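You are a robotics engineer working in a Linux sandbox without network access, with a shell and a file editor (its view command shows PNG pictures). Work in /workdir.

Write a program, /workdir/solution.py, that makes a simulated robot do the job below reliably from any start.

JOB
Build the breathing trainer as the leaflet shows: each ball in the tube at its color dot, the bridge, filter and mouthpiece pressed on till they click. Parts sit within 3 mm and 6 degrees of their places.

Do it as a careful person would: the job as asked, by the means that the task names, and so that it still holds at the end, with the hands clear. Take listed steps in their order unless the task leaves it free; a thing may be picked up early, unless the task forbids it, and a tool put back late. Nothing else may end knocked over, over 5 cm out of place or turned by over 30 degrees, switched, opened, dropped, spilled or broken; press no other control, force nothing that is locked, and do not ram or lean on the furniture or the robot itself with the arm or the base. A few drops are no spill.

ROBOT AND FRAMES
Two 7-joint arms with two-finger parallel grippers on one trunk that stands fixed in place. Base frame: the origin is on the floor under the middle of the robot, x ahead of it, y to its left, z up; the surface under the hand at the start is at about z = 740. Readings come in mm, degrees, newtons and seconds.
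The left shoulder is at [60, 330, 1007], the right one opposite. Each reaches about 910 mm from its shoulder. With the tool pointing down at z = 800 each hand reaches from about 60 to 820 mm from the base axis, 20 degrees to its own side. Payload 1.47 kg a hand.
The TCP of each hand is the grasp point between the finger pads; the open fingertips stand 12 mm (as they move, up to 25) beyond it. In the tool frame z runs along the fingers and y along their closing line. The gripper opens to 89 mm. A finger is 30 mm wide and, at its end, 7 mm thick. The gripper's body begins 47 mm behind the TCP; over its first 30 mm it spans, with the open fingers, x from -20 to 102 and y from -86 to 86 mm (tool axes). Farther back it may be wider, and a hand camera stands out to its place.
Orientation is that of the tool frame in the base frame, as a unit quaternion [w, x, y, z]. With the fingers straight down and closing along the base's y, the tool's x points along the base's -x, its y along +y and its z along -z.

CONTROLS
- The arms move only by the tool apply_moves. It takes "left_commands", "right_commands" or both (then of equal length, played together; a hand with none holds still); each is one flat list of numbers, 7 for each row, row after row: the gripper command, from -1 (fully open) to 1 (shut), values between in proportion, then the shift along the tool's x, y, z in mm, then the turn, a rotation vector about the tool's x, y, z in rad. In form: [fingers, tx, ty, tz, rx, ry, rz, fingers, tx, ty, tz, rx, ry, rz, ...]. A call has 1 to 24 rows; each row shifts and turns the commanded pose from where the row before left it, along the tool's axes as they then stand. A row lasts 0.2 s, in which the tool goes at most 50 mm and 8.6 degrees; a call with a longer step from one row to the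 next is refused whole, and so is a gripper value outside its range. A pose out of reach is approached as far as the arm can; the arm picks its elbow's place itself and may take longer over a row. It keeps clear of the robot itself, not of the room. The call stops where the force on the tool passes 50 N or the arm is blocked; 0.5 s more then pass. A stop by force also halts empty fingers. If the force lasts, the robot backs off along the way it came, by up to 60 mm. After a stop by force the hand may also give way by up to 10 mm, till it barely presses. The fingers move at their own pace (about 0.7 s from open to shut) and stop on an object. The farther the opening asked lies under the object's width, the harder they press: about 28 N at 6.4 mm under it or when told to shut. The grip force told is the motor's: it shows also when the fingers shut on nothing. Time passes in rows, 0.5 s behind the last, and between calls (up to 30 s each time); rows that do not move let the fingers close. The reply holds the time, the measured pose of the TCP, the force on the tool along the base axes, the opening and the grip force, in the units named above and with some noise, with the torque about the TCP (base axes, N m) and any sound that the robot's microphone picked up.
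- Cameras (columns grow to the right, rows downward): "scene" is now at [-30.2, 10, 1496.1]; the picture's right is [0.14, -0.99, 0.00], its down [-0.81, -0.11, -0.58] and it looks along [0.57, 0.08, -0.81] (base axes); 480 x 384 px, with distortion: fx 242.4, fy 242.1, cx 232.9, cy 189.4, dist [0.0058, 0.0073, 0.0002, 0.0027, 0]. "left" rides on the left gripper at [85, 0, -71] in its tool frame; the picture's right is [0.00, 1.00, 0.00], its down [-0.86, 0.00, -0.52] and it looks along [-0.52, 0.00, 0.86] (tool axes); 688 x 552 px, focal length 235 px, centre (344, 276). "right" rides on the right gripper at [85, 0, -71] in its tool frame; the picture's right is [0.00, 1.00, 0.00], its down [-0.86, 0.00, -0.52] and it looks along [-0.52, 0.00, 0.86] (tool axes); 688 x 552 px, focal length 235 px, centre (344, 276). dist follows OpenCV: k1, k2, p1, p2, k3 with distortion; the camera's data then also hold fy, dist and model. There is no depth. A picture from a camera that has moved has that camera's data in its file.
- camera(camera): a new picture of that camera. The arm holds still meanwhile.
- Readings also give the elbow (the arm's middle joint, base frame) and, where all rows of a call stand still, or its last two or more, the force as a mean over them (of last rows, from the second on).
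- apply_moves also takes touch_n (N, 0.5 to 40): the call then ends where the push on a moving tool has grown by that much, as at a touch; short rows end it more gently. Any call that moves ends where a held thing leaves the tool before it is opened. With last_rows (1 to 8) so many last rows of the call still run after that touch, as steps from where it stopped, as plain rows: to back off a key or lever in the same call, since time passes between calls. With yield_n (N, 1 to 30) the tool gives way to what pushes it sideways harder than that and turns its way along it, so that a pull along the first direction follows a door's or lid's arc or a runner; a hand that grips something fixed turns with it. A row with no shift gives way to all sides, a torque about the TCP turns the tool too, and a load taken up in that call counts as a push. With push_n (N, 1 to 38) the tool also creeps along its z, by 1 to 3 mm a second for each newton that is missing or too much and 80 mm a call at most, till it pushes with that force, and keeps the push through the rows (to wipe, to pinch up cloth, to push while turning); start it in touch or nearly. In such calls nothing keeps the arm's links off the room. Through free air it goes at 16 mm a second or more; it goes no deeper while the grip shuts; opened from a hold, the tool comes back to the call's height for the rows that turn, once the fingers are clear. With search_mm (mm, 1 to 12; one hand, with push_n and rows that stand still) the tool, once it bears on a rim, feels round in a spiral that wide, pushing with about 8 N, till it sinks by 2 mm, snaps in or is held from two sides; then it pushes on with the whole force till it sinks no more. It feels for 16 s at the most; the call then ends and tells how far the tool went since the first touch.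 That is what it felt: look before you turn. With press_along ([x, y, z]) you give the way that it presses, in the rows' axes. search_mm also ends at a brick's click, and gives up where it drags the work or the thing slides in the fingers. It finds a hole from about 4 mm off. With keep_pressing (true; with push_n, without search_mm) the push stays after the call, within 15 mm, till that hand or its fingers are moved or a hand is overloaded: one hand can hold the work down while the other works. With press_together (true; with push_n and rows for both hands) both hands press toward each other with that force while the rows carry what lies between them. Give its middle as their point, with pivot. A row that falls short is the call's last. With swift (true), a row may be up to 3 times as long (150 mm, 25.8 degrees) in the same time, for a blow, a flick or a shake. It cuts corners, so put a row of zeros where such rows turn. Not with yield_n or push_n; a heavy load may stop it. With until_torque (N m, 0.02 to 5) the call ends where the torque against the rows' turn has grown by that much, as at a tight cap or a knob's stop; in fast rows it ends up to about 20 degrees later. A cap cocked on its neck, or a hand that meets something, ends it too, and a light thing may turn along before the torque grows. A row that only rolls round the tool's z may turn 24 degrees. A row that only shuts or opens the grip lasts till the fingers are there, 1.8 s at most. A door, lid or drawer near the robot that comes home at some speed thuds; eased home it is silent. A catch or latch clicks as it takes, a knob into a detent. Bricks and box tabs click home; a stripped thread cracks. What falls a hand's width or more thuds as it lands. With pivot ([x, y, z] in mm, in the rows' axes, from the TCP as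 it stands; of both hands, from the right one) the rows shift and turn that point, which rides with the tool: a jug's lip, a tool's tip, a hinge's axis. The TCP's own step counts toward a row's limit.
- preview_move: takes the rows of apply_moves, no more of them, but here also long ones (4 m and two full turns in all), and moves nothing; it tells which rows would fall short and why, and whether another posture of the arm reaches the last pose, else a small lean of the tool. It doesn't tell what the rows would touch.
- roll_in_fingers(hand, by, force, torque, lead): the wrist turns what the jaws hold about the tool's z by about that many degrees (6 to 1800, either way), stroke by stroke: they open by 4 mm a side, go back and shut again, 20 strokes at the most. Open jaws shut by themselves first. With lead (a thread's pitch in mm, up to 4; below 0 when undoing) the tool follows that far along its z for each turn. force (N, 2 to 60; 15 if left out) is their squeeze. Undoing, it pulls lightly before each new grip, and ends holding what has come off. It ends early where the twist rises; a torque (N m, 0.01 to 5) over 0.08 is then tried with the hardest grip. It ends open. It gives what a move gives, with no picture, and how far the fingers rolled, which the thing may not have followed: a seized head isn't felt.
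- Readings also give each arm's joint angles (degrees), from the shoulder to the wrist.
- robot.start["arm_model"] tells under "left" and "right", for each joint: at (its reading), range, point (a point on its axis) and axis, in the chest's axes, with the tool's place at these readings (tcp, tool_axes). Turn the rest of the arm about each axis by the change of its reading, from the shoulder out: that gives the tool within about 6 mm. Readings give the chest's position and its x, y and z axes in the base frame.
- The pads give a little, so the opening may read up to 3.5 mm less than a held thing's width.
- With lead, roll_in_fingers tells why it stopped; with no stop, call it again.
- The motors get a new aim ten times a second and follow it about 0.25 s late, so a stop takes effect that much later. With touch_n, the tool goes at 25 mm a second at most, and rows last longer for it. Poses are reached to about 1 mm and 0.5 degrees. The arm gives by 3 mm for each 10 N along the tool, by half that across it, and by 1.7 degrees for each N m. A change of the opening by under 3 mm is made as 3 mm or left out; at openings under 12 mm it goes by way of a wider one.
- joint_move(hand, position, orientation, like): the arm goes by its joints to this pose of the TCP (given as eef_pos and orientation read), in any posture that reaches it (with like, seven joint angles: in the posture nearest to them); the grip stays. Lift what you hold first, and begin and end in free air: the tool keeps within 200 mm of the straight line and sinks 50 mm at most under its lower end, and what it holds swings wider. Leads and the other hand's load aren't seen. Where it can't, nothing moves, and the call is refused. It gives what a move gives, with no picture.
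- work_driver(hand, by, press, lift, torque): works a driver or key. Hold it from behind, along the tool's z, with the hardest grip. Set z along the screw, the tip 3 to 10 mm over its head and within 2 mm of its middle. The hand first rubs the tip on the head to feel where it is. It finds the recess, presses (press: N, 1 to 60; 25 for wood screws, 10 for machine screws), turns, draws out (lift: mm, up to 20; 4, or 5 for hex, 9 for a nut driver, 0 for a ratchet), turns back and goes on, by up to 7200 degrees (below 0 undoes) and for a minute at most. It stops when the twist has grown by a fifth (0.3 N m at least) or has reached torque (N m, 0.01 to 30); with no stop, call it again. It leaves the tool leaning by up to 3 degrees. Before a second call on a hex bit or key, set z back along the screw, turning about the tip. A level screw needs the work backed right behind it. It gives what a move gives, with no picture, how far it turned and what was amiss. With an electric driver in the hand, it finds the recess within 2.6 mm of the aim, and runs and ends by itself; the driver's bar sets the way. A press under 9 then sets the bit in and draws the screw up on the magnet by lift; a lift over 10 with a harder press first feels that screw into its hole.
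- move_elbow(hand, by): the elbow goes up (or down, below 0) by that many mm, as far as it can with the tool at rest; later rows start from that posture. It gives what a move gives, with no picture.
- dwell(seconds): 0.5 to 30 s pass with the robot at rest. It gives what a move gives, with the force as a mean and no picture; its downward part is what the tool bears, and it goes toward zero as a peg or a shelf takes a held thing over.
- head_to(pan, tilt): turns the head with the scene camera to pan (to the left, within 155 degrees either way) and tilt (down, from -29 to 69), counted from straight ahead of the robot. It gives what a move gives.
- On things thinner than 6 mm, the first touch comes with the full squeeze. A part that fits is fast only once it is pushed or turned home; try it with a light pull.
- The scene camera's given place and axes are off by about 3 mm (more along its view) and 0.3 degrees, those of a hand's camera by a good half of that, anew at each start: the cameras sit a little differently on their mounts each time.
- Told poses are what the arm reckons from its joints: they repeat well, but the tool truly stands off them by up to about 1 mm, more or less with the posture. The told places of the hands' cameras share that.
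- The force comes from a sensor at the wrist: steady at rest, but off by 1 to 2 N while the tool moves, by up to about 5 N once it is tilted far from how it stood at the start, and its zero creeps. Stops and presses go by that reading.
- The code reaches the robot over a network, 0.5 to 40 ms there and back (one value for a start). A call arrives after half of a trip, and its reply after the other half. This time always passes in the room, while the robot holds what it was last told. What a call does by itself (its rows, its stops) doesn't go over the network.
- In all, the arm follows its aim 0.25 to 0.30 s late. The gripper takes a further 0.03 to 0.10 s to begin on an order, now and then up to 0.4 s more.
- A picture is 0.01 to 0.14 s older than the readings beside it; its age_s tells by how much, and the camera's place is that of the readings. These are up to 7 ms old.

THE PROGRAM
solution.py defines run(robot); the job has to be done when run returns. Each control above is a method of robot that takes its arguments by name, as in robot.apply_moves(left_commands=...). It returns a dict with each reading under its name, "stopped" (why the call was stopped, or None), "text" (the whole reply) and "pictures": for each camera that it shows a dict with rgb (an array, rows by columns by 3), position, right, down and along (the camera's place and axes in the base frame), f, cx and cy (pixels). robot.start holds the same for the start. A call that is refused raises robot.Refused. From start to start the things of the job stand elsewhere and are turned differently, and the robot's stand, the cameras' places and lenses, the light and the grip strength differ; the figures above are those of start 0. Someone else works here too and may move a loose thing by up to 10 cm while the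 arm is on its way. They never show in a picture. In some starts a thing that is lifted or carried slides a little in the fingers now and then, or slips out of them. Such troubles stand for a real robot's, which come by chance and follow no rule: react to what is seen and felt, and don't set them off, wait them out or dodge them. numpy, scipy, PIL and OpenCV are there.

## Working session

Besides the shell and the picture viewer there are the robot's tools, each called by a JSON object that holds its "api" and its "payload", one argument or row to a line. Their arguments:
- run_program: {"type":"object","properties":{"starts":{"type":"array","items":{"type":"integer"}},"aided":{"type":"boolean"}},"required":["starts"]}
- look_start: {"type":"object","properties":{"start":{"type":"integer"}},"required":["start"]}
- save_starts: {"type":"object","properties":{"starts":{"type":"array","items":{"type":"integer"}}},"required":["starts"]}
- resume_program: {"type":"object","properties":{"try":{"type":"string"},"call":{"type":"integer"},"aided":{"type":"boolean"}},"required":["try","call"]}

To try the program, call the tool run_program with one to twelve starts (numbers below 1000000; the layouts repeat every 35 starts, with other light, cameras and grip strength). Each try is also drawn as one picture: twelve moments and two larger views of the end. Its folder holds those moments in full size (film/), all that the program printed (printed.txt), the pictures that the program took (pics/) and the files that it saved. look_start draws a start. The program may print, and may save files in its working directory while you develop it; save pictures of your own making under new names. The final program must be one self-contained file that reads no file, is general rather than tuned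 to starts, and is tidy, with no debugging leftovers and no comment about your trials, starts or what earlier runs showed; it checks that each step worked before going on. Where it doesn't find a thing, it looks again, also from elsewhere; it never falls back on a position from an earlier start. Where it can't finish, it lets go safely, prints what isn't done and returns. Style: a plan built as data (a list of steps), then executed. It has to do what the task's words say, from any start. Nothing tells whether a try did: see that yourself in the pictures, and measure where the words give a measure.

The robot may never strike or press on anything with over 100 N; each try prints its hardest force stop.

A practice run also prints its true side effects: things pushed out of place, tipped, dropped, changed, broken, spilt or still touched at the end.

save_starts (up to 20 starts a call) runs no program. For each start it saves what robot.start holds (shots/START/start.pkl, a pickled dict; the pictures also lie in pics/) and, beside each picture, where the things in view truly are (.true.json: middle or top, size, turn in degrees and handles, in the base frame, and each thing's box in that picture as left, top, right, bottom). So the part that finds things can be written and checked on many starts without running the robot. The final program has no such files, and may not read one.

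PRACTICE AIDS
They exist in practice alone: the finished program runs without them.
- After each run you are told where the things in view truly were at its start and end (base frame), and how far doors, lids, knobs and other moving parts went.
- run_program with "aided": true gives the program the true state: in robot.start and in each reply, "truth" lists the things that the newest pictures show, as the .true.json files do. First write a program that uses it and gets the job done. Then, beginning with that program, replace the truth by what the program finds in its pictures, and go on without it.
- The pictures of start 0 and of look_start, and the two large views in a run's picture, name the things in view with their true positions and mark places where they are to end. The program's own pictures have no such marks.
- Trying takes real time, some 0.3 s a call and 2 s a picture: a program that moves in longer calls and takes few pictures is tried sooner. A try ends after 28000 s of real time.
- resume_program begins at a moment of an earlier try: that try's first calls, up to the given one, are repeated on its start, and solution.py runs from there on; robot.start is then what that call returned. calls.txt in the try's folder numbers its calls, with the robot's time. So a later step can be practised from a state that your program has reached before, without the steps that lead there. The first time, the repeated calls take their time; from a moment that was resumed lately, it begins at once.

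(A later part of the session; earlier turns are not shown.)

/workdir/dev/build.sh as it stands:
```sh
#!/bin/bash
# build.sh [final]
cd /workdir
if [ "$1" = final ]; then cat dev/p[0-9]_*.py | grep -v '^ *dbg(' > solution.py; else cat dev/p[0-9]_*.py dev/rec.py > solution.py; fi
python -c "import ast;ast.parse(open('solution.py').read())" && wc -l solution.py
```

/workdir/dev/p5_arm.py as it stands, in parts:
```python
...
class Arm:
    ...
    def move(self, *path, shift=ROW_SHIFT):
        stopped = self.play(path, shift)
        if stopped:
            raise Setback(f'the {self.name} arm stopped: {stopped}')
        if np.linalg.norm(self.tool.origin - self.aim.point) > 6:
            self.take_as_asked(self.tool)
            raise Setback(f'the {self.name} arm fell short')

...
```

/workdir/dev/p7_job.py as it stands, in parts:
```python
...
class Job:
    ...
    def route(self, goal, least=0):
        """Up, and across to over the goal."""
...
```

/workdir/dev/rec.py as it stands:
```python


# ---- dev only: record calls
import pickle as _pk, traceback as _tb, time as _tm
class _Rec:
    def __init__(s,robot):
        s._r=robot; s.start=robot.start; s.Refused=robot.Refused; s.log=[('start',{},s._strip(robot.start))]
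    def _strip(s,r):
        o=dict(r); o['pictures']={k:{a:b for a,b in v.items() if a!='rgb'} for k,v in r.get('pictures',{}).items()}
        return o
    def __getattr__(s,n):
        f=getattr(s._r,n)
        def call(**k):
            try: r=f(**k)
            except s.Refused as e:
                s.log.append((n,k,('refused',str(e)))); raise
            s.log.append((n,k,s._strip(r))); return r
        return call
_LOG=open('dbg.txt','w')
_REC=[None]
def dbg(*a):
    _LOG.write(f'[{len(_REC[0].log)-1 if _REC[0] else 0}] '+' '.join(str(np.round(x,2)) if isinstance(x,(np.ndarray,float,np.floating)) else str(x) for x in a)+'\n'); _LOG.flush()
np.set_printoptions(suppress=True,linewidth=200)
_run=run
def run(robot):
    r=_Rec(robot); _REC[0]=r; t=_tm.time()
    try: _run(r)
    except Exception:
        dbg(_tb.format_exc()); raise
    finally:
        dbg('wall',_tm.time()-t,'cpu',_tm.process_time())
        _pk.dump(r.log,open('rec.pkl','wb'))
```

```bash
cd /workdir && cat dev/p7_job.py
```

```text
# ------------------------------------------------------------------ doing it

Load = namedtuple('Load', 'thing held contact width')


class Job:
    TRIES = 5
    # Rounds of places to look from: ahead of the board's middle, out to the hand's side, yaw.
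    LOOKOUTS = (((-60, 110, 35), (0, 260, 35)),
                ((110, 120, 50), (90, 330, 70)),
                ((-120, 300, 80), (-110, 40, 30)))
    LOOKOUT_Z = 1000
    STIFF_ALONG, STIFF_ACROSS = 3.3, 6.7     # of the arm, in N/mm
    HARDEST_PRESS = 43

    def __init__(self, robot):
        self.robot = robot
        self.arms = [Arm(robot, 'left'), Arm(robot, 'right')]
        self.board = self.leaflet = self.base = self.ground = self.load = None
        self.plan, self.done = make_plan(BALL_COLOURS), []
        self.loose, self.views = [], []      # (thing, frame) of the parts about; the views that showed them

    # ---- knowing the table

    def overview(self):
        """Find the base, the board and the leaflet with the head's camera."""
        for pan in (None, 0, 25, -25):
            if pan is not None:
                self.robot.head_to(pan=pan, tilt=55)
            picture = self.robot.camera(camera='scene')['pictures']['scene']
            views = [View(picture, picture['position'])]
            for base in search(BASE, BASE.rests[0], views, lattice((520, 0), (330, 420), 7, BOARD_Z), 3):
                board = search(BOARD, BOARD.rests[0], views, lattice(base.frame.origin, (130, 130), 10, TABLE_Z), 1)[0]
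                dbg('overview', base.frame.origin, base.score, board.frame.origin, board.score)
                if BOARD.shown_by(board) and base.score > 0.25:
                    spots = lattice(board.frame.origin + (250, 0, 0), (170, 300), 12, TABLE_Z)
                    leaflet = search(LEAFLET, LEAFLET.rests[0], views, spots, 1)[0]
                    self.base, self.board = base.frame, board.frame
                    self.leaflet = leaflet.frame if LEAFLET.shown_by(leaflet) else None
                    self.ground = Ground(self.board, self.leaflet)
                    return
        raise Setback('the kit is not to be seen')

    def look_round(self, lookouts):
        views = []
        for arm in sorted(self.arms, key=lambda arm: arm is not self.arm):
            self.use(arm)
            arm.set_fingers(FULL_OPENING)
            snapshots = []
            for ahead, aside, yaw in lookouts:
                point = vec(*self.board.origin[:2] + (ahead, arm.side * aside), self.LOOKOUT_Z)
                pose = arm.posed(point, arm.side * yaw)
                if arm.reaches(pose):
                    self.travel(pose, self.LOOKOUT_Z)
                    snapshots.append(arm.snapshot())
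            if snapshots and arm.lens is None:
                arm.gauge_camera(snapshots)
                dbg('lens', arm.name, arm.lens - CAMERA_MOUNT.origin)
            views += [arm.view(snapshot) for snapshot in snapshots]
        return views

    def survey(self, wanted=None):
        """Look over the table, from more and more places, until the wanted part shows."""
        before, self.views = self.loose, []
        self.overview_again()
        for lookouts in self.LOOKOUTS:
            self.views += self.look_round(lookouts)
            self.board = refit(BOARD, self.views, self.board, 0.4).frame
            self.ground = Ground(self.board, self.leaflet)
            for view in self.views:
                self.ground.learn(view)
            self.find_base(self.views)
            self.loose = before = self.find_parts(before)
            dbg('survey', self.base.origin, self.base.yaw, [(t.name, np.round(f.to_world(t.middle)).tolist(), round(f.lean)) for t, f in self.loose])
            if wanted is None or any(thing is wanted for thing, _ in self.loose):
                return
        raise Setback(f'the {wanted.name} is not to be seen')

    def overview_again(self):
        if self.ground is None:
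            for arm in self.arms:
                arm.go_home()
            self.overview()

    def find_base(self, views):
        match = refit(BASE, views, self.base)
        if match.score < 0.55:
            spots = lattice(self.base.origin, (130, 130), 6, BOARD_Z)
            match = max([match] + search(BASE, BASE.rests[0], views, spots), key=lambda match: match.score)
        dbg('base', match.frame.origin, match.frame.yaw, match.score)
        if not BASE.shown_by(match):
            raise Setback('the base is not to be seen')
        self.base = match.frame

    def find_parts(self, before):
        """The loose parts: where they were before if they still show there, else wherever they do."""
        wanted = Counter(step.thing for step in self.plan if step not in self.done)
        bodies = [self.base.to_world(BASE.body[::20])] + [body[::20] for body in self.fitted_bodies()]
        found = []

        def accept(thing, matches):
            for match in sorted(matches, key=lambda match: -match.score):
                body = match.frame.to_world(thing.body[::20])
                shared = (cKDTree(np.vstack(bodies)).query(body)[0] < 5).mean()
                if wanted[thing] and thing.shown_by(match) and shared < 0.3:
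                    dbg('  found', thing.name, match.frame.to_world(thing.middle), match.frame.lean, match.score)
                    wanted[thing] -= 1
                    bodies.append(body)
                    found.append((thing, match.frame))

        for thing, frame in before:
            accept(thing, [match for match in [refit(thing, self.views, frame)]
                           if match.score > 1.25 * thing.rest_at(frame).sure])
        for thing in sorted(wanted, key=lambda thing: thing is TUBE):
            matches = []
            for rest in thing.rests if wanted[thing] else ():
                spots = self.ground.spots(3 if len(rest.yaws) > 4 else 2)
                matches += search(thing, rest, self.views, spots, wanted[thing] + 1 + len(self.done) * (thing is TUBE))
            accept(thing, matches)
        return found

    def dot_colours(self):
        dots = self.base.to_world([(DOT_X, y, PLATE_Z) for y in SLOTS])
        fits = {colour: sum(view.sample(view.cue(colour), view.project(dots))
                            * view.sample(view.clear, view.project(dots)) for view in self.views)
                for colour in BALL_COLOURS}
        return max(permutations(BALL_COLOURS), key=lambda order: sum(fits[c][i] for i, c in enumerate(order)))

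    def seat(self, step):
        return self.base.times(Frame(vec(*step.seat), np.eye(3)))

    def fitted_bodies(self):
        return [self.seat(step).to_world(step.thing.body) for step in self.done]

    def terrain(self, spared=None):
        bodies = [self.base.to_world(BASE.body), *self.fitted_bodies()]
        return Terrain(self.ground, bodies + [frame.to_world(thing.body) for thing, frame in self.loose], spared)

    def look(self):
        view = self.arm.look()
        self.ground.learn(view)
        return view

    # ---- getting about

    def clear_height(self, poses):
        """The height of the TCP at which hand and load pass over everything near these poses."""
        points, terrain = hand_points(max(self.arm.opening, self.arm.width)), self.terrain()
        if self.load:
            points = np.vstack([points, self.load.held.to_world(self.load.thing.body[::9])])
        return 18 + max(terrain.depths(pose.at_height(0).frame.to_world(points), 14).max() for pose in poses)

    def route(self, goal, least=0):
        """Up, and across to over the goal."""
        start = self.arm.aim
        count = 2 + int(np.linalg.norm(goal.point - start.point) / 14
                        + math.hypot(goal.yaw - start.yaw, goal.tilt - start.tilt) / 7)
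        height = max(least, self.clear_height([start.toward(goal, share) for share in np.linspace(0, 1, count)]))
        rise = [start.at_height(height)] if height > start.point[2] + 1 else []
        return rise + [goal.at_height(max(height, goal.point[2]))]

    def travel(self, goal, least=0):
        """Go to the goal, or to as near above it as is clear all round."""
        end = goal.at_height(max(goal.point[2], self.clear_height([goal])))
        route = self.route(end, least)
        self.arm.move(*route, *[end] * (route[-1].point[2] > end.point[2] + 1))
        dbg('travel', self.arm.name, end.point, end.yaw, end.tilt, 'over', route[-1].point[2], self.arm.reading('joint angles'))

    def descend(self, goal):
        """Go straight down to the goal, ready to stop at a touch."""
        above = goal.at_height(self.arm.aim.point[2])
        if np.linalg.norm(above.point - self.arm.aim.point) + abs(above.yaw - self.arm.aim.yaw) > 1:
            self.arm.move(above)
        if self.arm.feel(goal, 5):
            raise Setback('something is in the way: ' + self.arm.reply['stopped'])

    def park(self):
        if self.arm.aim is not self.arm.home:
            self.travel(self.arm.home, 960)
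            self.arm.go_home()

    def use(self, arm):
        if arm is not self.arm:
            self.park()
            self.arm = arm

    # ---- taking hold

    def choose_grasp(self, thing, frame, arms):
        """The best grasp that one of these arms can reach; that arm is then in use."""
        terrain = self.terrain(frame.to_world(thing.body))
        nearest = min(arms, key=lambda arm: arm.side * (self.base.origin[1] - frame.origin[1]))
        options = [(grasp.cost + 8 * (arm is not nearest), arm, grasp)
                   for arm in arms for grasp in grasps(arm, thing, frame, terrain)]
        refused = set()
        for cost, arm, grasp in sorted(options, key=lambda option: option[0]):
            key = arm, round(grasp.pose.yaw), grasp.pose.tilt
            if key not in refused and len(refused) < 14:
                if arm.reaches(grasp.pose.shifted(120 * UP), grasp.pose):
                    dbg('grasp', thing.name, arm.name, 'cost', cost, grasp.pose.point, grasp.pose.yaw, grasp.pose.tilt, grasp.opening, grasp.contact, 'refused', len(refused))
                    self.use(arm)
                    return grasp
                refused.add(key)
        raise Setback(f'no way to take the {thing.name}')

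    def pick(self, thing, frame):
        """Look at a part from close by, then take it."""
        self.loose = [part for part in self.loose if part[1] is not frame]
        grasp = self.choose_grasp(thing, frame, self.arms)
        arm = self.arm
        for _ in range(3):
            self.loose.append((thing, frame))
            arm.opening = 70
            self.travel(grasp.pose.shifted(45 * UP))
            view = self.look()
            match = refit(thing, [view], frame, 1.5)
            shift = np.linalg.norm(match.frame.to_world(thing.middle) - frame.to_world(thing.middle))
            dbg('hover', thing.name, match.frame.to_world(thing.middle), match.frame.yaw, match.frame.lean, 'shift', shift, 'score', match.score)
            if not thing.shown_by(match):
                raise Setback(f'the {thing.name} is not where it was')
            if thing.rest_at(frame).pitch and shift < 8:
                match = refit(thing, [view, view, *self.views], match.frame, 0.5)
                dbg('joint', match.frame.to_world(thing.middle), match.frame.lean, match.score)
            self.loose.pop()
            frame, grasp = match.frame, self.choose_grasp(thing, match.frame, [arm])
            if shift < 8 and abs(grasp.pose.yaw - arm.aim.yaw) < 50:
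                break
        self.loose.append((thing, frame))
        arm.opening = grasp.opening
        self.travel(grasp.pose.at_height(arm.aim.point[2]))
        self.descend(grasp.pose)
        arm.set_fingers(0)
        dbg('closed', arm.width, arm.tool.origin - grasp.pose.point, arm.reading('force'))
        if not -4 < arm.width - grasp.width < 3.5:
            arm.set_fingers(grasp.opening)
            raise Setback(f'the fingers missed the {thing.name}')
        self.loose.pop()
        self.load = Load(thing, grasp.held, grasp.contact, arm.width)
        arm.move(arm.aim.shifted(18 * UP), shift=9)

    def gauge_load(self, view):
        """Measure how the part sits in the fingers now."""
        load, tool = self.load, self.arm.asked
        if self.arm.width < 8:
            raise Setback(f'the {load.thing.name} has slipped out')
        spin = 4 * (load.thing is MOUTHPIECE)
        pitch = 1.2 * bool(load.thing.length)
        near, far = (fit(load.thing.shape, [view], tool.times(load.held), leeway, tool.axes,
                         load.held.to_local(load.contact))
                     for leeway in ((1.5, 0.3, 1, 0.3 * pitch, pitch, spin), (5, 0.3, 6, 0.3 * pitch, 6 * pitch, spin)))
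        match = far if far.score > near.score + 0.05 else near
        held = tool.inverse().times(match.frame)
        dbg('in hand', 'foot off', held.origin - load.held.origin, 'turn', Rotation.from_matrix(held.axes @ load.held.axes.T).as_rotvec(degrees=True), 'score', near.score, far.score, 'w', self.arm.width)
        if match.score < 0.6 * load.thing.rests[0].sure:
            raise Setback(f'the {load.thing.name} does not show in the fingers')
        self.load = load._replace(held=held)
        view.hide(match.frame.to_world(load.thing.body))

    def let_go(self, gap):
        """Open the fingers a little and rise clear."""
        arm = self.arm
        arm.set_fingers(self.load.width + 2 * gap)
        self.load = None
        arm.move(arm.aim.shifted(30 * UP), shift=10)

    def put_down(self):
        """Stand the held part upright on a free spot of the board."""
        arm, terrain, held = self.arm, self.terrain(), self.load.held
        lowest = self.load.thing.body[:, 2].min()
        spots = lattice(self.board.origin, np.subtract(BOARD_HALF, 30), 20, BOARD_Z).reshape(-1, 3)
        options = []
        for spot, yaw in product(spots[terrain.depths(spots, 34) < 1], range(0, 360, 30)):
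            pose = upright_pose(held, spot - lowest * UP, yaw)
            pose = arm.posed(*pose)
            wrist = np.linalg.norm(pose.frame.to_world((0, 0, -250)) - arm.shoulder)
            cost = arm.strain(pose) + abs(wrist - 430) / 50 + np.linalg.norm(pose.point - arm.aim.point) / 150
            options.append((cost + 4 * (terrain.depths(spot, 60) > 1), spot, pose))
        options = [(cost + terrain.risk(pose.frame.to_world(hand_points(60))), spot, pose)
                   for cost, spot, pose in sorted(options, key=lambda option: option[0])[:250]]
        for cost, spot, pose in sorted(options, key=lambda option: option[0])[:60:3]:
            if cost < 100 and arm.reaches(*self.route(pose), pose):
                break
        else:
            raise Setback('no room to put it down')
        dbg('put down', spot, pose.yaw, pose.tilt, cost)
        self.travel(pose.shifted(20 * UP))
        self.gauge_load(self.look())
        pose = upright_pose(self.load.held, spot - lowest * UP, pose.yaw)
        arm.move(pose.at_height(arm.aim.point[2]))
        self.descend(pose.shifted(7 * UP))
        zero = arm.rest()
        touched = arm.feel(pose.shifted(-6 * UP), 3, shift=1.5)
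        dbg('down', touched, arm.tool.origin - pose.point, arm.reading('force') - zero)
        self.ease(zero)
        part = self.load.thing, Frame(spot - lowest * UP, turn(arm.aim.frame.times(self.load.held).yaw))
        self.let_go(14)
        self.loose.append(part)
        return part[1]

    # ---- bringing a part home

    def placing(self, step, yaw, height):
        """The tool pose that holds the part over its seat with its origin at this height."""
        foot = self.base.to_world((*step.seat[:2], height))
        pose = self.arm.posed(*upright_pose(self.load.held, foot, self.base.yaw + yaw))
        if step.thing.grip.square:
            askew = wrap(pose.frame.times(self.load.held).yaw - self.base.yaw, 180)
            pose = upright_pose(self.load.held, foot, pose.yaw - askew)
        return pose

    def line_up(self, step):
        """Carry the part to just over its seat, measuring both from close by; give the yaw."""
        arm = self.arm
        yaw, offset = min(step.stances, key=lambda stance: (
            arm.strain(self.placing(step, stance[0], step.entry)) + abs(stance[0]) / 10))
        for _ in range(3):
            before, slid = self.base, self.load.held
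            lookout = self.placing(step, yaw, step.entry + 14).shifted(self.base.axes @ (*offset, 0))
            self.travel(lookout)
            if arm.aim.point[2] > lookout.point[2] + 2:
                self.descend(lookout)
            view = self.look()
            self.gauge_load(view)
            self.hide_fitted(view)
            self.find_base([view])
            if max(np.linalg.norm(self.base.origin - before.origin),
                   np.linalg.norm(self.load.held.origin - slid.origin)) < 7:
                break
        arm.move(self.placing(step, yaw, step.entry + 14), shift=12)
        return yaw

    def hide_fitted(self, view):
        view.hide(self.base.to_world(rod(14, SOCKET_Z, COLUMN_Z, COLUMN)))
        for step in self.done:
            if step.action == 'press_on':
                view.hide(self.seat(step).to_world(step.thing.body))

    def ease(self, zero):
        """Take the load off the tool."""
        force = self.arm.rest() - zero
        shift = force / (self.STIFF_ACROSS, self.STIFF_ACROSS, self.STIFF_ALONG)
        if force[2] > 3:
            self.arm.play([self.arm.aim.shifted(shift)], 4)

    def thread(self, step, yaw):
        """Lower the part past the rim of what takes it, feeling round the aim if need be."""
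        arm = self.arm
        over, seated = (self.placing(step, yaw, height) for height in (step.entry + 3, step.seat[2]))
        self.descend(over)
        zero = arm.rest()
        nudges = [vec(0, 0, 0)] + [turn(angle) @ (radius, 0, 0) for radius, count in ((1.3, 6), (2.6, 10))
                                   for angle in np.arange(count) * 360 / count + yaw]
        for nudge in nudges:
            if nudge.any():
                arm.play([arm.aim.at_height(over.point[2]), over.shifted(nudge)], 5)
            touched = arm.feel(seated.shifted(nudge - 3 * UP), 3.5, shift=2)
            short = arm.tool.origin[2] - seated.point[2]
            dbg('thread', nudge, touched, 'short', short, 'off', (arm.tool.origin - seated.point)[:2], 'F', arm.reading('force') - zero, arm.sounds)
            if arm.width < 8:
                raise Setback(f'the {step.thing.name} has slipped out')
            if short < (step.entry - step.seat[2]) * 0.5:
                return seated, zero
        raise Setback(f'the {step.thing.name} does not go in')

    def set_in(self, step, yaw):
        self.ease(self.thread(step, yaw)[1])
        self.let_go(6)

    def drop_in(self, step, yaw):
        self.descend(self.placing(step, yaw, step.entry))
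        self.arm.rest()
        self.let_go(5)

    def press_on(self, step, yaw):
        arm = self.arm
        arm.sounds = ''
        seated, zero = self.thread(step, yaw)
        force = arm.reading('force') - zero
        while 'snap' not in arm.sounds and force[2] < self.HARDEST_PRESS and arm.tool.origin[2] > seated.point[2] - 6:
            goal = arm.aim.shifted(vec(*0.7 * force[:2] / self.STIFF_ACROSS, -1.5))
            if arm.play([goal] * 3, 5):
                break
            force = arm.reading('force') - zero
            dbg('press', arm.tool.origin - seated.point, force, arm.sounds)
        clicked = 'snap' in arm.sounds
        self.ease(zero)
        if not clicked:
            raise Setback(f'the {step.thing.name} did not click')
        self.let_go(3.5 if step.thing is MOUTHPIECE else 6)

    def confirm(self, step):
        """See from above that the part sits where it belongs."""
        arm, seat = self.arm, self.seat(step)
        arm.move(arm.aim.at_height(max(self.clear_height([arm.aim]), arm.aim.point[2]) + 15))
        arm.set_fingers(FULL_OPENING)
        view = self.look()
        match = fit(step.thing.shape, [view], seat, (1, 1, 1.5, 0, 0, 3 * step.thing.grip.square), pivot=step.thing.middle)
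        off = match.frame.origin - seat.origin
        dbg('confirm', step.name, off, wrap(match.frame.yaw - seat.yaw), match.score, arm.sounds)

    def carry_out(self, step):
        parts = [frame for thing, frame in self.loose if thing is step.thing]
        if not parts:
            self.survey(step.thing)
            parts = [frame for thing, frame in self.loose if thing is step.thing]
        frame = min(parts, key=lambda frame: 5 * frame.lean + np.linalg.norm(frame.origin - self.base.origin))
        if step.thing.rest_at(frame).pitch:
            self.pick(step.thing, frame)
            frame = self.put_down()
        self.pick(step.thing, frame)
        getattr(self, step.action)(step, self.line_up(step))
        self.done.append(step)
        self.confirm(step)

    def recover(self):
        """Get the hand empty and clear after a setback."""
        arm = self.arm
        if self.load and arm.width < 8:
            self.load = None
        arm.play([arm.aim.shifted(25 * UP)], 10)
        if self.load:
            try:
                self.put_down()
            except Setback:
                self.let_go(8)

    def run(self):
        self.survey()
        self.plan = make_plan(self.dot_colours())
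        for step in self.plan:
            for attempt in range(self.TRIES):
                try:
                    if attempt:
                        self.survey(step.thing)
                    self.carry_out(step)
                    break
                except Setback as setback:
                    print(f'{step.name}: {setback}')
                    dbg('SETBACK', setback)
                    self.recover()
            else:
                break
        self.park()
        for step in self.plan:
            if step not in self.done:
                print('not done:', step.name)


def run(robot):
    Job(robot).run()
```

{"api": "run_program", "payload": {
  "starts": [72]
}}

```text
start 72: the program crashed; ended at 8 s after 7 calls; force stops 0; side effects: none; picture: runs/009_start72/film.png
truly, at the start (base frame, mm): air tube middle [534.0, 66.0, 801.0], turned -135.0 degrees; float ball middle [337.0, -203.0, 760.0], turned 123.0 degrees; air tube middle [470.0, 190.0, 801.0], turned -90.0 degrees; float ball middle [326.0, 166.0, 760.0], turned -104.0 degrees; air tube middle [430.0, 83.0, 801.0], turned 88.0 degrees; float ball middle [291.0, -112.0, 751.0], turned 63.0 degrees; top bridge middle [351.0, 36.0, 759.0], turned -100.0 degrees; air filter middle [410.0, -160.0, 768.0], turned -166.0 degrees; hose mouthpiece middle [533.0, -205.0, 762.0], turned 110.0 degrees; trainer base middle [458.0, -30.0, 809.0], turned -90.0 degrees; trainer kit board middle [440.0, -30.0, 750.0], turned -90.0 degrees; breathing trainer leaflet middle [778.0, 75.0, 873.0], turned -97.0 degrees
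truly, at the end (base frame, mm): air tube middle [534.0, 66.0, 801.0], turned -135.0 degrees; float ball middle [337.0, -203.0, 760.0], turned 123.0 degrees; air tube middle [470.0, 190.0, 801.0], turned -90.0 degrees; float ball middle [326.0, 166.0, 760.0], turned -104.0 degrees; air tube middle [430.0, 83.0, 801.0], turned 88.0 degrees; float ball middle [291.0, -112.0, 751.0], turned 63.0 degrees; top bridge middle [351.0, 36.0, 759.0], turned -100.0 degrees; air filter middle [410.0, -160.0, 768.0], turned -166.0 degrees; hose mouthpiece middle [533.0, -205.0, 762.0], turned 110.0 degrees; day cup middle [510.0, -424.0, 755.0], turned -90.0 degrees; day cup middle [510.0, -497.0, 755.0], turned -90.0 degrees; day cup middle [580.0, -403.0, 755.0], turned -90.0 degrees; day cup middle [580.0, -475.0, 755.0], turned -90.0 degrees; day cup middle [510.0, -570.0, 755.0], turned -90.0 degrees; day cup middle [580.0, -547.0, 755.0], turned -90.0 degrees; timer battery middle [660.0, -417.0, 769.0], turned -90.0 degrees
Traceback (most recent call last):
  File "solution.py", line 1397, in run
    try: _run(r)
         ~~~~^^^
  File "solution.py", line 1370, in run
    Job(robot).run()
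    ~~~~~~~~~~~~~~^^
  File "solution.py", line 1348, in run
    self.survey()
    ~~~~~~~~~~~^^
  File "solution.py", line 987, in survey
    self.views += self.look_round(lookouts)
                  ~~~~~~~~~~~~~~~^^^^^^^^^^
  File "solution.py", line 974, in look_round
    self.travel(pose, self.LOOKOUT_Z)
    ~~~~~~~~~~~^^^^^^^^^^^^^^^^^^^^^^
  File "solution.py", line 1086, in travel
    self.arm.move(*route, *[end] * (route[-1].point[2] > end.point[2] + 1))
                           ~~~~~~^~~~~~~~~~~~~~~~~~~~~~~~~~~~~~~~~~~~~~~~~
TypeError: can't multiply sequence by non-int of type 'numpy.bool'
```

```bash
cd /workdir && python - <<'E'
import re
p='dev/p7_job.py';s=open(p).read()
s=s.replace("""        self.arm.move(*route, *[end] * (route[-1].point[2] > end.point[2] + 1))
""","""        if route[-1].point[2] > end.point[2] + 1:
            route.append(end)
        self.arm.move(*route)
""")
open(p,'w').write(s)
E
dev/build.sh; cat runs/009_start72/dbg.txt
```

```text
1404 solution.py
[3] overview [456.7  -30.64 749.16] 0.25 [436.48 -29.7  749.  ] 0.6
[3] overview [491.17  -1.72 749.1 ] 0.2 [436.34 -29.75 749.  ] 0.6
[3] overview [489.46 -22.83 749.14] 0.18 [436.7  -29.85 749.  ] 0.6
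[5] overview [457.87 -30.09 749.02] 0.28 [436.92 -29.53 749.  ] 0.58
[7] Traceback (most recent call last):
  File "solution.py", line 1397, in run
    try: _run(r)
         ~~~~^^^
  File "solution.py", line 1370, in run
    Job(robot).run()
    ~~~~~~~~~~~~~~^^
  File "solution.py", line 1348, in run
    self.survey()
    ~~~~~~~~~~~^^
  File "solution.py", line 987, in survey
    self.views += self.look_round(lookouts)
                  ~~~~~~~~~~~~~~~^^^^^^^^^^
  File "solution.py", line 974, in look_round
    self.travel(pose, self.LOOKOUT_Z)
    ~~~~~~~~~~~^^^^^^^^^^^^^^^^^^^^^^
  File "solution.py", line 1086, in travel
    self.arm.move(*route, *[end] * (route[-1].point[2] > end.point[2] + 1))
                           ~~~~~~^~~~~~~~~~~~~~~~~~~~~~~~~~~~~~~~~~~~~~~~~
TypeError: can't multiply sequence by non-int of type 'numpy.bool'

[7] wall 7.88 cpu 3.76
```

{"api": "run_program", "payload": {
  "starts": [72]
}}

```text
start 72: the program ran to its end; ended at 588 s after 500 calls; force stops 0; side effects: bt filter on the floor; picture: runs/010_start72/film.png
truly, at the start (base frame, mm): air tube middle [534.0, 66.0, 801.0], turned -135.0 degrees; float ball middle [337.0, -203.0, 760.0], turned 123.0 degrees; air tube middle [470.0, 190.0, 801.0], turned -90.0 degrees; float ball middle [326.0, 166.0, 760.0], turned -104.0 degrees; air tube middle [430.0, 83.0, 801.0], turned 88.0 degrees; float ball middle [291.0, -112.0, 751.0], turned 63.0 degrees; top bridge middle [351.0, 36.0, 759.0], turned -100.0 degrees; air filter middle [410.0, -160.0, 768.0], turned -166.0 degrees; hose mouthpiece middle [533.0, -205.0, 762.0], turned 110.0 degrees; trainer base middle [458.0, -30.0, 809.0], turned -90.0 degrees; trainer kit board middle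 [440.0, -30.0, 750.0], turned -90.0 degrees; breathing trainer leaflet middle [778.0, 75.0, 873.0], turned -97.0 degrees
truly, at the end (base frame, mm): air tube middle [479.0, -16.0, 817.0], turned -105.0 degrees; float ball middle [479.0, -16.0, 776.0], turned 120.0 degrees; air tube middle [478.0, -49.0, 817.0], turned -76.0 degrees; float ball middle [479.0, -50.0, 776.0], turned -131.0 degrees; air tube middle [478.0, -83.0, 817.0], turned 115.0 degrees; float ball middle [479.0, -83.0, 776.0], turned 69.0 degrees; top bridge middle [479.0, -32.0, 873.0], turned -90.0 degrees; hose mouthpiece middle [652.0, -157.0, 753.0], turned -142.0 degrees; day cup middle [510.0, -424.0, 755.0], turned -90.0 degrees; day cup middle [510.0, -497.0, 755.0], turned -90.0 degrees; day cup middle [580.0, -403.0, 755.0], turned -90.0 degrees; day cup middle [580.0, -475.0, 755.0], turned -90.0 degrees; day cup middle [510.0, -570.0, 755.0], turned -90.0 degrees; day cup middle [580.0, -547.0, 755.0], turned -90.0 degrees; timer battery middle [660.0, -417.0, 769.0], turned -90.0 degrees; timer battery middle [660.0, -463.0, 769.0], turned -90.0 degrees
red ball in its tube: no way to take the red ball
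filter on the port: the filter does not show in the fingers
filter on the port: the left arm stopped: stopped in row 1 (left hand): the held thing left the tool; the commanded pose is now the measured one
filter on the port: the filter did not click
filter on the port: the filter did not click
filter on the port: the filter is not to be seen
not done: filter on the port
not done: mouthpiece on the filter
```

```bash
cd /workdir && cut -c1-230 runs/010_start72/dbg.txt | grep -v travel | head -230
```

```text
[3] overview [456.7  -30.64 749.16] 0.25 [436.48 -29.7  749.  ] 0.6
[3] overview [491.17  -1.72 749.1 ] 0.2 [436.34 -29.75 749.  ] 0.6
[3] overview [489.46 -22.83 749.14] 0.18 [436.7  -29.85 749.  ] 0.6
[5] overview [457.08 -30.12 749.23] 0.27 [437.31 -29.21 749.  ] 0.59
[14] lens left [ 0.96 -0.53  1.02]
[25] lens right [ 1.37 -1.92  0.56]
[25] base [457.29 -29.85 752.02] -0.05 0.66
[25]   found red ball [ 336.08 -201.76  759.1 ] 0.0 0.83
[25]   found yellow ball [326.29 165.19 761.49] 0.0 0.87
[25]   found green ball [ 290.45 -111.41  753.89] 0.0 0.78
[25]   found bridge [349.77  37.35 760.1 ] 0.0 0.71
[25]   found filter [ 408.72 -158.54  768.98] 0.0 0.65
[25]   found mouthpiece [ 530.41 -203.7   766.84] 91.13 0.54
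[25]   found tube [534.92  65.03 802.06] 0.0 0.26
[25]   found tube [470.66 189.87 801.49] 0.0 0.21
[25] survey [457.29 -29.85 752.02] -0.05 [('red ball', [336.0, -202.0, 759.0], 0), ('yellow ball', [326.0, 165.0, 761.0], 0), ('green ball', [290.0, -111.0, 754.0], 0), ('bridge', [350.0, 37.0, 760.0], 0), ('filter', [409.0, -159.
[26] grasp tube left cost 0.01 [534.92  65.03 853.32] 60.0 0 44 [ 0.    0.   11.76] refused 0
[31] hover tube [534.36  65.95 801.15] 0.0 0.0 shift 1.41 score 0.28
[32] grasp tube left cost 0.01 [534.36  65.95 852.41] 60.0 0 44 [ 0.    0.   11.76] refused 0
[35] closed 26.9 [-0.16 -1.55 -1.01] [-0.1 -0.3  0.7]
[40] in hand foot off [-1.14  0.03 -1.14] turn [ 0.03 -0.01 -0.  ] score 0.31 0.32 w 26.9
[40] base [458.64 -31.43 750.96] -0.05 0.8
[44] thread [0. 0. 0.] True short 8.42 off [0.42 0.46] F [0.2 0.5 0.4] 
[46] thread [0.  1.3 0. ] False short -1.48 off [-0.18  0.96] F [-0.5  1.   3.2] 
[53] confirm tube at the red dot [-0.42 -0.4  -0.66] 0.0 0.13 
[54] grasp tube left cost 0.04 [470.66 189.87 852.75] 75.0 0 44 [ 0.    0.   11.76] refused 0
[57] hover tube [470.17 189.92 801.26] 0.0 0.0 shift 0.54 score 0.31
[58] grasp tube left cost 0.04 [470.17 189.92 852.52] 75.0 0 44 [ 0.    0.   11.76] refused 0
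[61] closed 26.9 [ 0.73  0.08 -0.82] [ 0.3 -0.3 -0.4]
[66] in hand foot off [-0.47 -0.14 -0.75] turn [ 0.18 -0.18 -0.  ] score 0.29 0.29 w 26.9
[66] base [458.17 -31.27 750.61] -0.08 0.77
[70] thread [0. 0. 0.] False short -1.23 off [-0.41  0.56] F [-0.8  0.6  2.5] 
[77] confirm tube at the yellow dot [-0.38 -0.16 -0.44] 0.0 0.19 
[97] base [456.81 -30.33 752.27] -0.18 0.64
[97]   found red ball [ 335.91 -201.71  758.54] 0.0 0.83
[97]   found yellow ball [326.23 165.28 760.72] 0.0 0.88
[97]   found green ball [ 290.33 -110.9   755.8 ] 0.0 0.78
[97]   found bridge [349.63  37.06 760.26] 0.0 0.7
[97]   found filter [ 408.53 -158.75  769.4 ] 0.0 0.63
[97]   found mouthpiece [ 650.27 -155.01  754.99] 89.24 0.57
[97]   found tube [428.58  85.22 801.17] 0.0 0.17
[97] survey [456.81 -30.33 752.27] -0.18 [('red ball', [336.0, -202.0, 759.0], 0), ('yellow ball', [326.0, 165.0, 761.0], 0), ('green ball', [290.0, -111.0, 756.0], 0), ('bridge', [350.0, 37.0, 760.0], 0), ('filter', [409.0, -159.
[98] grasp tube left cost 0.04 [428.58  85.22 852.43] 60.0 0 44 [ 0.    0.   11.76] refused 0
[103] hover tube [430.19  82.6  801.65] 0.0 0.0 shift 3.11 score 0.32
[104] grasp tube left cost 0.04 [430.19  82.6  852.91] 60.0 0 44 [ 0.    0.   11.76] refused 0
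[107] closed 28.2 [ 0.21 -0.9  -0.51] [-0.2 -0.3  0.3]
[112] in hand foot off [-0.94  0.06 -0.36] turn [-0.05  0.13  0.  ] score 0.32 0.32 w 28.2
[112] base [457.74 -31.73 750.94] 0.51 0.64
[116] thread [0. 0. 0.] True short -0.94 off [-0.27  0.32] F [0.  0.1 0.5] 
[123] confirm tube at the green dot [-0.95 -0.28 -0.6 ] 0.0 0.19 
[124] grasp red ball right cost 0.22 [ 335.91 -201.71  778.  ] -45.0 0 38 [ 0.    0.   19.46] refused 0
[129] hover red ball [ 338.49 -204.56  755.21] 0.0 0.0 shift 5.08 score 0.85
[129] SETBACK no way to take the red ball
[150] base [456.95 -30.26 752.4 ] -0.3 0.64
[150]   found yellow ball [326.52 165.07 761.48] 0.0 0.89
[150]   found green ball [ 290.56 -110.89  756.64] 0.0 0.78
[150]   found bridge [349.6   37.3  760.45] 0.0 0.7
[150]   found filter [ 408.65 -158.63  769.58] 0.0 0.65
[150]   found mouthpiece [ 650.19 -154.94  755.58] 89.7 0.57
[150]   found red ball [ 335.81 -201.36  758.58] 0.0 0.84
[150] survey [456.95 -30.26 752.4 ] -0.3 [('yellow ball', [327.0, 165.0, 761.0], 0), ('green ball', [291.0, -111.0, 757.0], 0), ('bridge', [350.0, 37.0, 760.0], 0), ('filter', [409.0, -159.0, 770.0], 0), ('mouthpiece', [650.0, -15
[151] grasp red ball right cost 0.92 [ 335.81 -201.36  778.04] -60.0 0 38 [ 0.    0.   19.46] refused 0
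[156] hover red ball [ 337.75 -204.47  755.52] 0.0 0.0 shift 4.77 score 0.85
[157] grasp red ball right cost 0.23 [ 337.75 -204.47  774.98] -45.0 0 38 [ 0.    0.   19.46] refused 0
[160] closed 21.1 [ 0.45 -0.33 -0.78] [0.4 0.8 0. ]
[164] in hand foot off [-0.64 -0.24 -1.57] turn [-0.  0. -0.] score 0.82 0.83 w 21.1
[164] base [455.75 -29.76 751.17] 0.47 0.75
[173] confirm red ball in its tube [ 1.06 -1.07  0.49] 0.0 0.17 heard: thud
[174] grasp yellow ball left cost 0.31 [326.52 165.07 780.94] 30.0 0 38 [ 0.    0.   19.46] refused 0
[179] hover yellow ball [327.76 167.05 757.02] 0.0 0.0 shift 5.04 score 0.76
[180] grasp yellow ball left cost 0.32 [327.76 167.05 776.48] 30.0 0 38 [ 0.    0.   19.46] refused 0
[183] closed 21.1 [-0.36  0.05  0.82] [ 0.3 -0.3 -0.1]
[187] in hand foot off [-0.85  0.02  0.58] turn [-0.  0.  0.] score 0.56 0.56 w 21.1
[187] base [457.24 -31.2  751.24] 0.16 0.75
[196] confirm yellow ball in its tube [ 1.1  -0.49  0.16] 0.0 0.22 heard: thud
[197] grasp green ball right cost 0.02 [ 290.56 -110.89  776.1 ] -45.0 0 38 [ 0.    0.   19.46] refused 0
[202] hover green ball [ 291.47 -112.3   749.27] 0.0 0.0 shift 7.56 score 0.75
[203] grasp green ball right cost 10.11 [ 283.47 -112.3   768.73] 0.0 0 38 [-8.    0.   19.46] refused 0
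[206] closed 21.1 [-0.17 -0.2  -0.33] [ 0.2  0.8 -0.1]
[210] in hand foot off [-1.51  0.04  0.57] turn [-0.  0. -0.] score 0.57 0.6 w 21.1
[210] base [455.87 -29.97 750.49] 0.27 0.75
[219] confirm green ball in its tube [ 1.3  -1.17  1.31] 0.0 0.12 heard: thudheard: thud
[220] grasp bridge left cost 0.39 [349.6   37.3  779.49] 79.8 0 48 [ 0.    0.   14.54] refused 0
[225] hover bridge [351.78  36.96 759.41] -10.24 0.0 shift 2.43 score 0.75
[226] grasp bridge left cost 0.39 [351.78  36.96 778.45] 79.76 0 48 [ 0.    0.   14.54] refused 0
[229] closed 32.0 [-0.88 -1.16 -0.05] [ 0.  -0.6 -0.3]
[234] in hand foot off [-4.01 -0.19  3.83] turn [-0.01 -1.72  0.  ] score 0.53 0.59 w 32.0
[234] base [458.32 -31.62 750.8 ] -0.0 0.76
[238] thread [0. 0. 0.] True short 5.13 off [-0.54  0.62] F [-0.3  0.9  0. ] 
[240] thread [0.  1.3 0. ] True short 2.13 off [0.26 2.22] F [-0.3  2.5  1. ] 
[241] press [0.26 2.22 2.43] [0.5 3.3 2.1] 
[242] press [0.96 2.42 2.03] [-1.   4.2  5. ] 
[243] press [-0.04  3.62 -1.37] [-0.5  3.6  2.4] 
[244] press [ 0.06  3.52 -1.47] [-1.1  3.9  4.1] 
[245] press [ 0.46  3.12 -1.87] [-1.7  4.7  6.9] 
[246] press [ 0.06  3.12 -1.97] [-0.6  3.4  8.2] 
[247] press [ 0.06  3.02 -2.07] [-0.7  3.7  9.9] 
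[248] press [ 0.16  3.12 -2.07] [-0.9  3.  12.6] 
[249] press [ 0.26  3.02 -2.17] [-1.5  4.  14.3] 
[250] press [ 0.36  2.92 -2.17] [-2.4  4.3 16.2] 
[251] press [-0.04  2.92 -2.47] [-1.9  3.4 17.9] 
[252] press [ 0.06  2.82 -2.67] [-2.4  4.4 19.8] 
[253] press [ 0.06  2.82 -2.77] [-2.8  3.7 20.7] 
[254] press [ 0.06  2.82 -2.87] [-2.4  4.2 23.9] 
[255] press [ 0.06  2.82 -2.97] [-2.1  3.4 25.1] 
[256] press [ 0.26  3.32 -3.77] [-3.8  5.  28.1] heard: snap
[264] confirm bridge on the tubes [ 0.31  0.54 -2.06] 0.07 0.66 heard: snap
[265] grasp filter right cost 0.04 [ 406.87 -155.56  803.73] -60.0 10 38 [ 0.    0.   20.46] refused 0
[270] hover filter [ 409.4  -159.16  768.33] 0.0 0.0 shift 1.56 score 0.79
[271] grasp filter right cost 0.04 [ 407.63 -156.08  802.48] -60.0 10 38 [ 0.    0.   20.46] refused 0
[274] closed 20.5 [0.07 0.28 0.32] [0.2 0.6 0. ]
[279] in hand foot off [ 2.66 -0.29  1.72] turn [0.05 1.44 0.  ] score 0.21 0.24 w 20.5
[279] SETBACK the filter does not show in the fingers
[281] put down [333.58   2.08 749.  ] -30.0 10.0 0.9
[284] in hand foot off [2.12 0.   6.23] turn [0.03 4.72 0.  ] score 0.13 0.19 w 20.5
[306] base [457.36 -31.43 752.53] -0.74 0.62
[306]   found mouthpiece [ 649.76 -154.89  756.14] 89.31 0.57
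[306]   found filter [334.25   1.87 769.81] 0.0 0.66
[306] survey [457.36 -31.43 752.53] -0.74 [('mouthpiece', [650.0, -155.0, 756.0], 89), ('filter', [334.0, 2.0, 770.0], 0)]
[307] grasp filter left cost 0.06 [331.74  -0.64 803.96] 45.0 10 38 [ 0.    0.   20.46] refused 0
[310] hover filter [335.76   0.38 769.55] 0.0 0.0 shift 2.14 score 0.7
[311] grasp filter left cost 0.06 [333.25  -2.14 803.7 ] 45.0 10 38 [ 0.    0.   20.46] refused 0
[314] closed 20.8 [-0.95 -1.06 -0.4 ] [-0.2 -0.6  0.3]
[316] SETBACK the left arm stopped: stopped in row 1 (left hand): the held thing left the tool; the commanded pose is now the measured one
[337] base [457.34 -31.37 752.74] -0.72 0.62
[337]   found mouthpiece [ 649.61 -154.77  756.13] 89.23 0.57
[337]   found filter [334.07   2.85 769.19] 0.0 0.65
[337] survey [457.34 -31.37 752.74] -0.72 [('mouthpiece', [650.0, -155.0, 756.0], 89), ('filter', [334.0, 3.0, 769.0], 0)]
[338] grasp filter left cost 0.06 [331.56   0.34 803.34] 45.0 10 38 [ 0.    0.   20.46] refused 0
[343] hover filter [335.86   0.96 768.68] 0.0 0.0 shift 2.66 score 0.68
[344] grasp filter left cost 0.06 [333.34  -1.55 802.83] 45.0 10 38 [ 0.    0.   20.46] refused 0
[347] closed 20.5 [-0.34 -0.65  0.17] [-0.2 -0.5 -0.5]
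[352] in hand foot off [-8.26  0.04 16.73] turn [-0.09 -5.61 -0.  ] score 0.2 0.28 w 20.5
[352] base [457.56 -31.5  751.81] -0.68 0.69
[356] in hand foot off [-1.03  0.22  1.1 ] turn [-0.07 -0.55 -0.  ] score 0.29 0.32 w 20.5
[356] base [458.12 -31.98 751.42] -0.61 0.7
[360] thread [0. 0. 0.] False short -2.21 off [1.37 0.3 ] F [ 0.2 -0.3  0.3] 
[361] press [ 0.27  0.2  -3.71] [0.  0.1 0.3] 
[362] press [ 0.47  0.3  -4.91] [0.3 0.2 1.9] 
[363] press [ 0.47  0.1  -5.01] [-0.8  0.6  5.4] 
[364] press [ 0.47  0.1  -5.01] [-2.1  1.9  8. ] 
[365] press [ 0.47  0.1  -5.01] [-2.9  0.9 11.1] 
[366] press [ 0.57  0.1  -5.01] [-3.7  2.1 13.5] 
[367] press [ 0.47 -0.   -5.01] [-4.1  3.8 17.5] 
[368] press [ 0.57 -0.   -5.11] [-4.6  4.5 19.5] 
[369] press [ 0.37 -0.   -5.21] [-4.2  3.8 22.3] 
[370] press [-0.63 -0.   -7.01] [-5.6  3.9 21.7] 
[372] SETBACK the filter did not click
[374] put down [333.43   1.79 749.  ] 30.0 3.83 0.83
[377] in hand foot off [-0.21 -0.33  0.8 ] turn [ 0.2   0.88 -0.  ] score 0.18 0.23 w 20.5
[399] base [457.92 -31.54 752.27] -0.88 0.64
[399]   found mouthpiece [ 649.72 -154.68  755.83] 89.21 0.57
[399]   found filter [328.17  -1.06 770.22] 0.0 0.7
[399] survey [457.92 -31.54 752.27] -0.88 [('mouthpiece', [650.0, -155.0, 756.0], 89), ('filter', [328.0, -1.0, 770.0], 0)]
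[400] grasp filter left cost 0.07 [325.65  -3.57 804.37] 45.0 10 38 [ 0.    0.   20.46] refused 0
[405] hover filter [328.58  -2.04 769.14] 0.0 0.0 shift 1.52 score 0.72
[406] grasp filter left cost 0.07 [326.07  -4.55 803.29] 45.0 10 38 [ 0.    0.   20.46] refused 0
[409] closed 20.8 [-0.57 -0.85 -0.39] [-0.3 -0.2  0.1]
[414] in hand foot off [-8.5   0.08 16.08] turn [-0.02 -6.64 -0.  ] score 0.21 0.3 w 20.8
[414] base [457.84 -31.94 751.7 ] -0.51 0.69
[418] in hand foot off [-9.33 -0.41 10.57] turn [ 0.3  -2.07 -0.  ] score 0.27 0.33 w 20.8
[418] base [458.79 -32.43 751.37] -0.93 0.7
[422] in hand foot off [-0.53  0.04  0.35] turn [ 0.1  -0.24  0.  ] score 0.34 0.34 w 20.8
[422] base [458.91 -32.28 751.28] -0.85 0.7
[426] thread [0. 0. 0.] False short -3.19 off [0.25 0.03] F [ 0.3  0.  -0.4] 
[427] press [ 0.85 -0.27 -4.49] [ 0.2  0.4 -0.3] 
[428] press [ 0.85 -0.17 -5.59] [ 0.2  0.4 -0.2] 
[429] press [ 0.75 -0.17 -7.49] [0.  0.3 0. ] 
[430] SETBACK the filter did not click
[432] put down [333.75   1.44 749.  ] 30.0 1.05 0.83
[457] base [457.87 -31.67 752.55] -0.82 0.64
[457]   found mouthpiece [ 649.91 -155.04  756.32] 89.04 0.56
[457] survey [457.87 -31.67 752.55] -0.82 [('mouthpiece', [650.0, -155.0, 756.0], 89)]
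[477] base [457.86 -31.68 752.72] -0.88 0.52
[477]   found mouthpiece [ 650.46 -155.19  756.18] 88.94 0.57
[477] survey [457.86 -31.68 752.72] -0.88 [('mouthpiece', [650.0, -155.0, 756.0], 89)]
[497] base [457.73 -31.64 752.68] -0.81 0.53
[497]   found mouthpiece [ 650.43 -155.17  756.27] 89.06 0.54
[497] survey [457.73 -31.64 752.68] -0.81 [('mouthpiece', [650.0, -155.0, 756.0], 89)]
[497] SETBACK the filter is not to be seen
[500] wall 595.15 cpu 80.51
```

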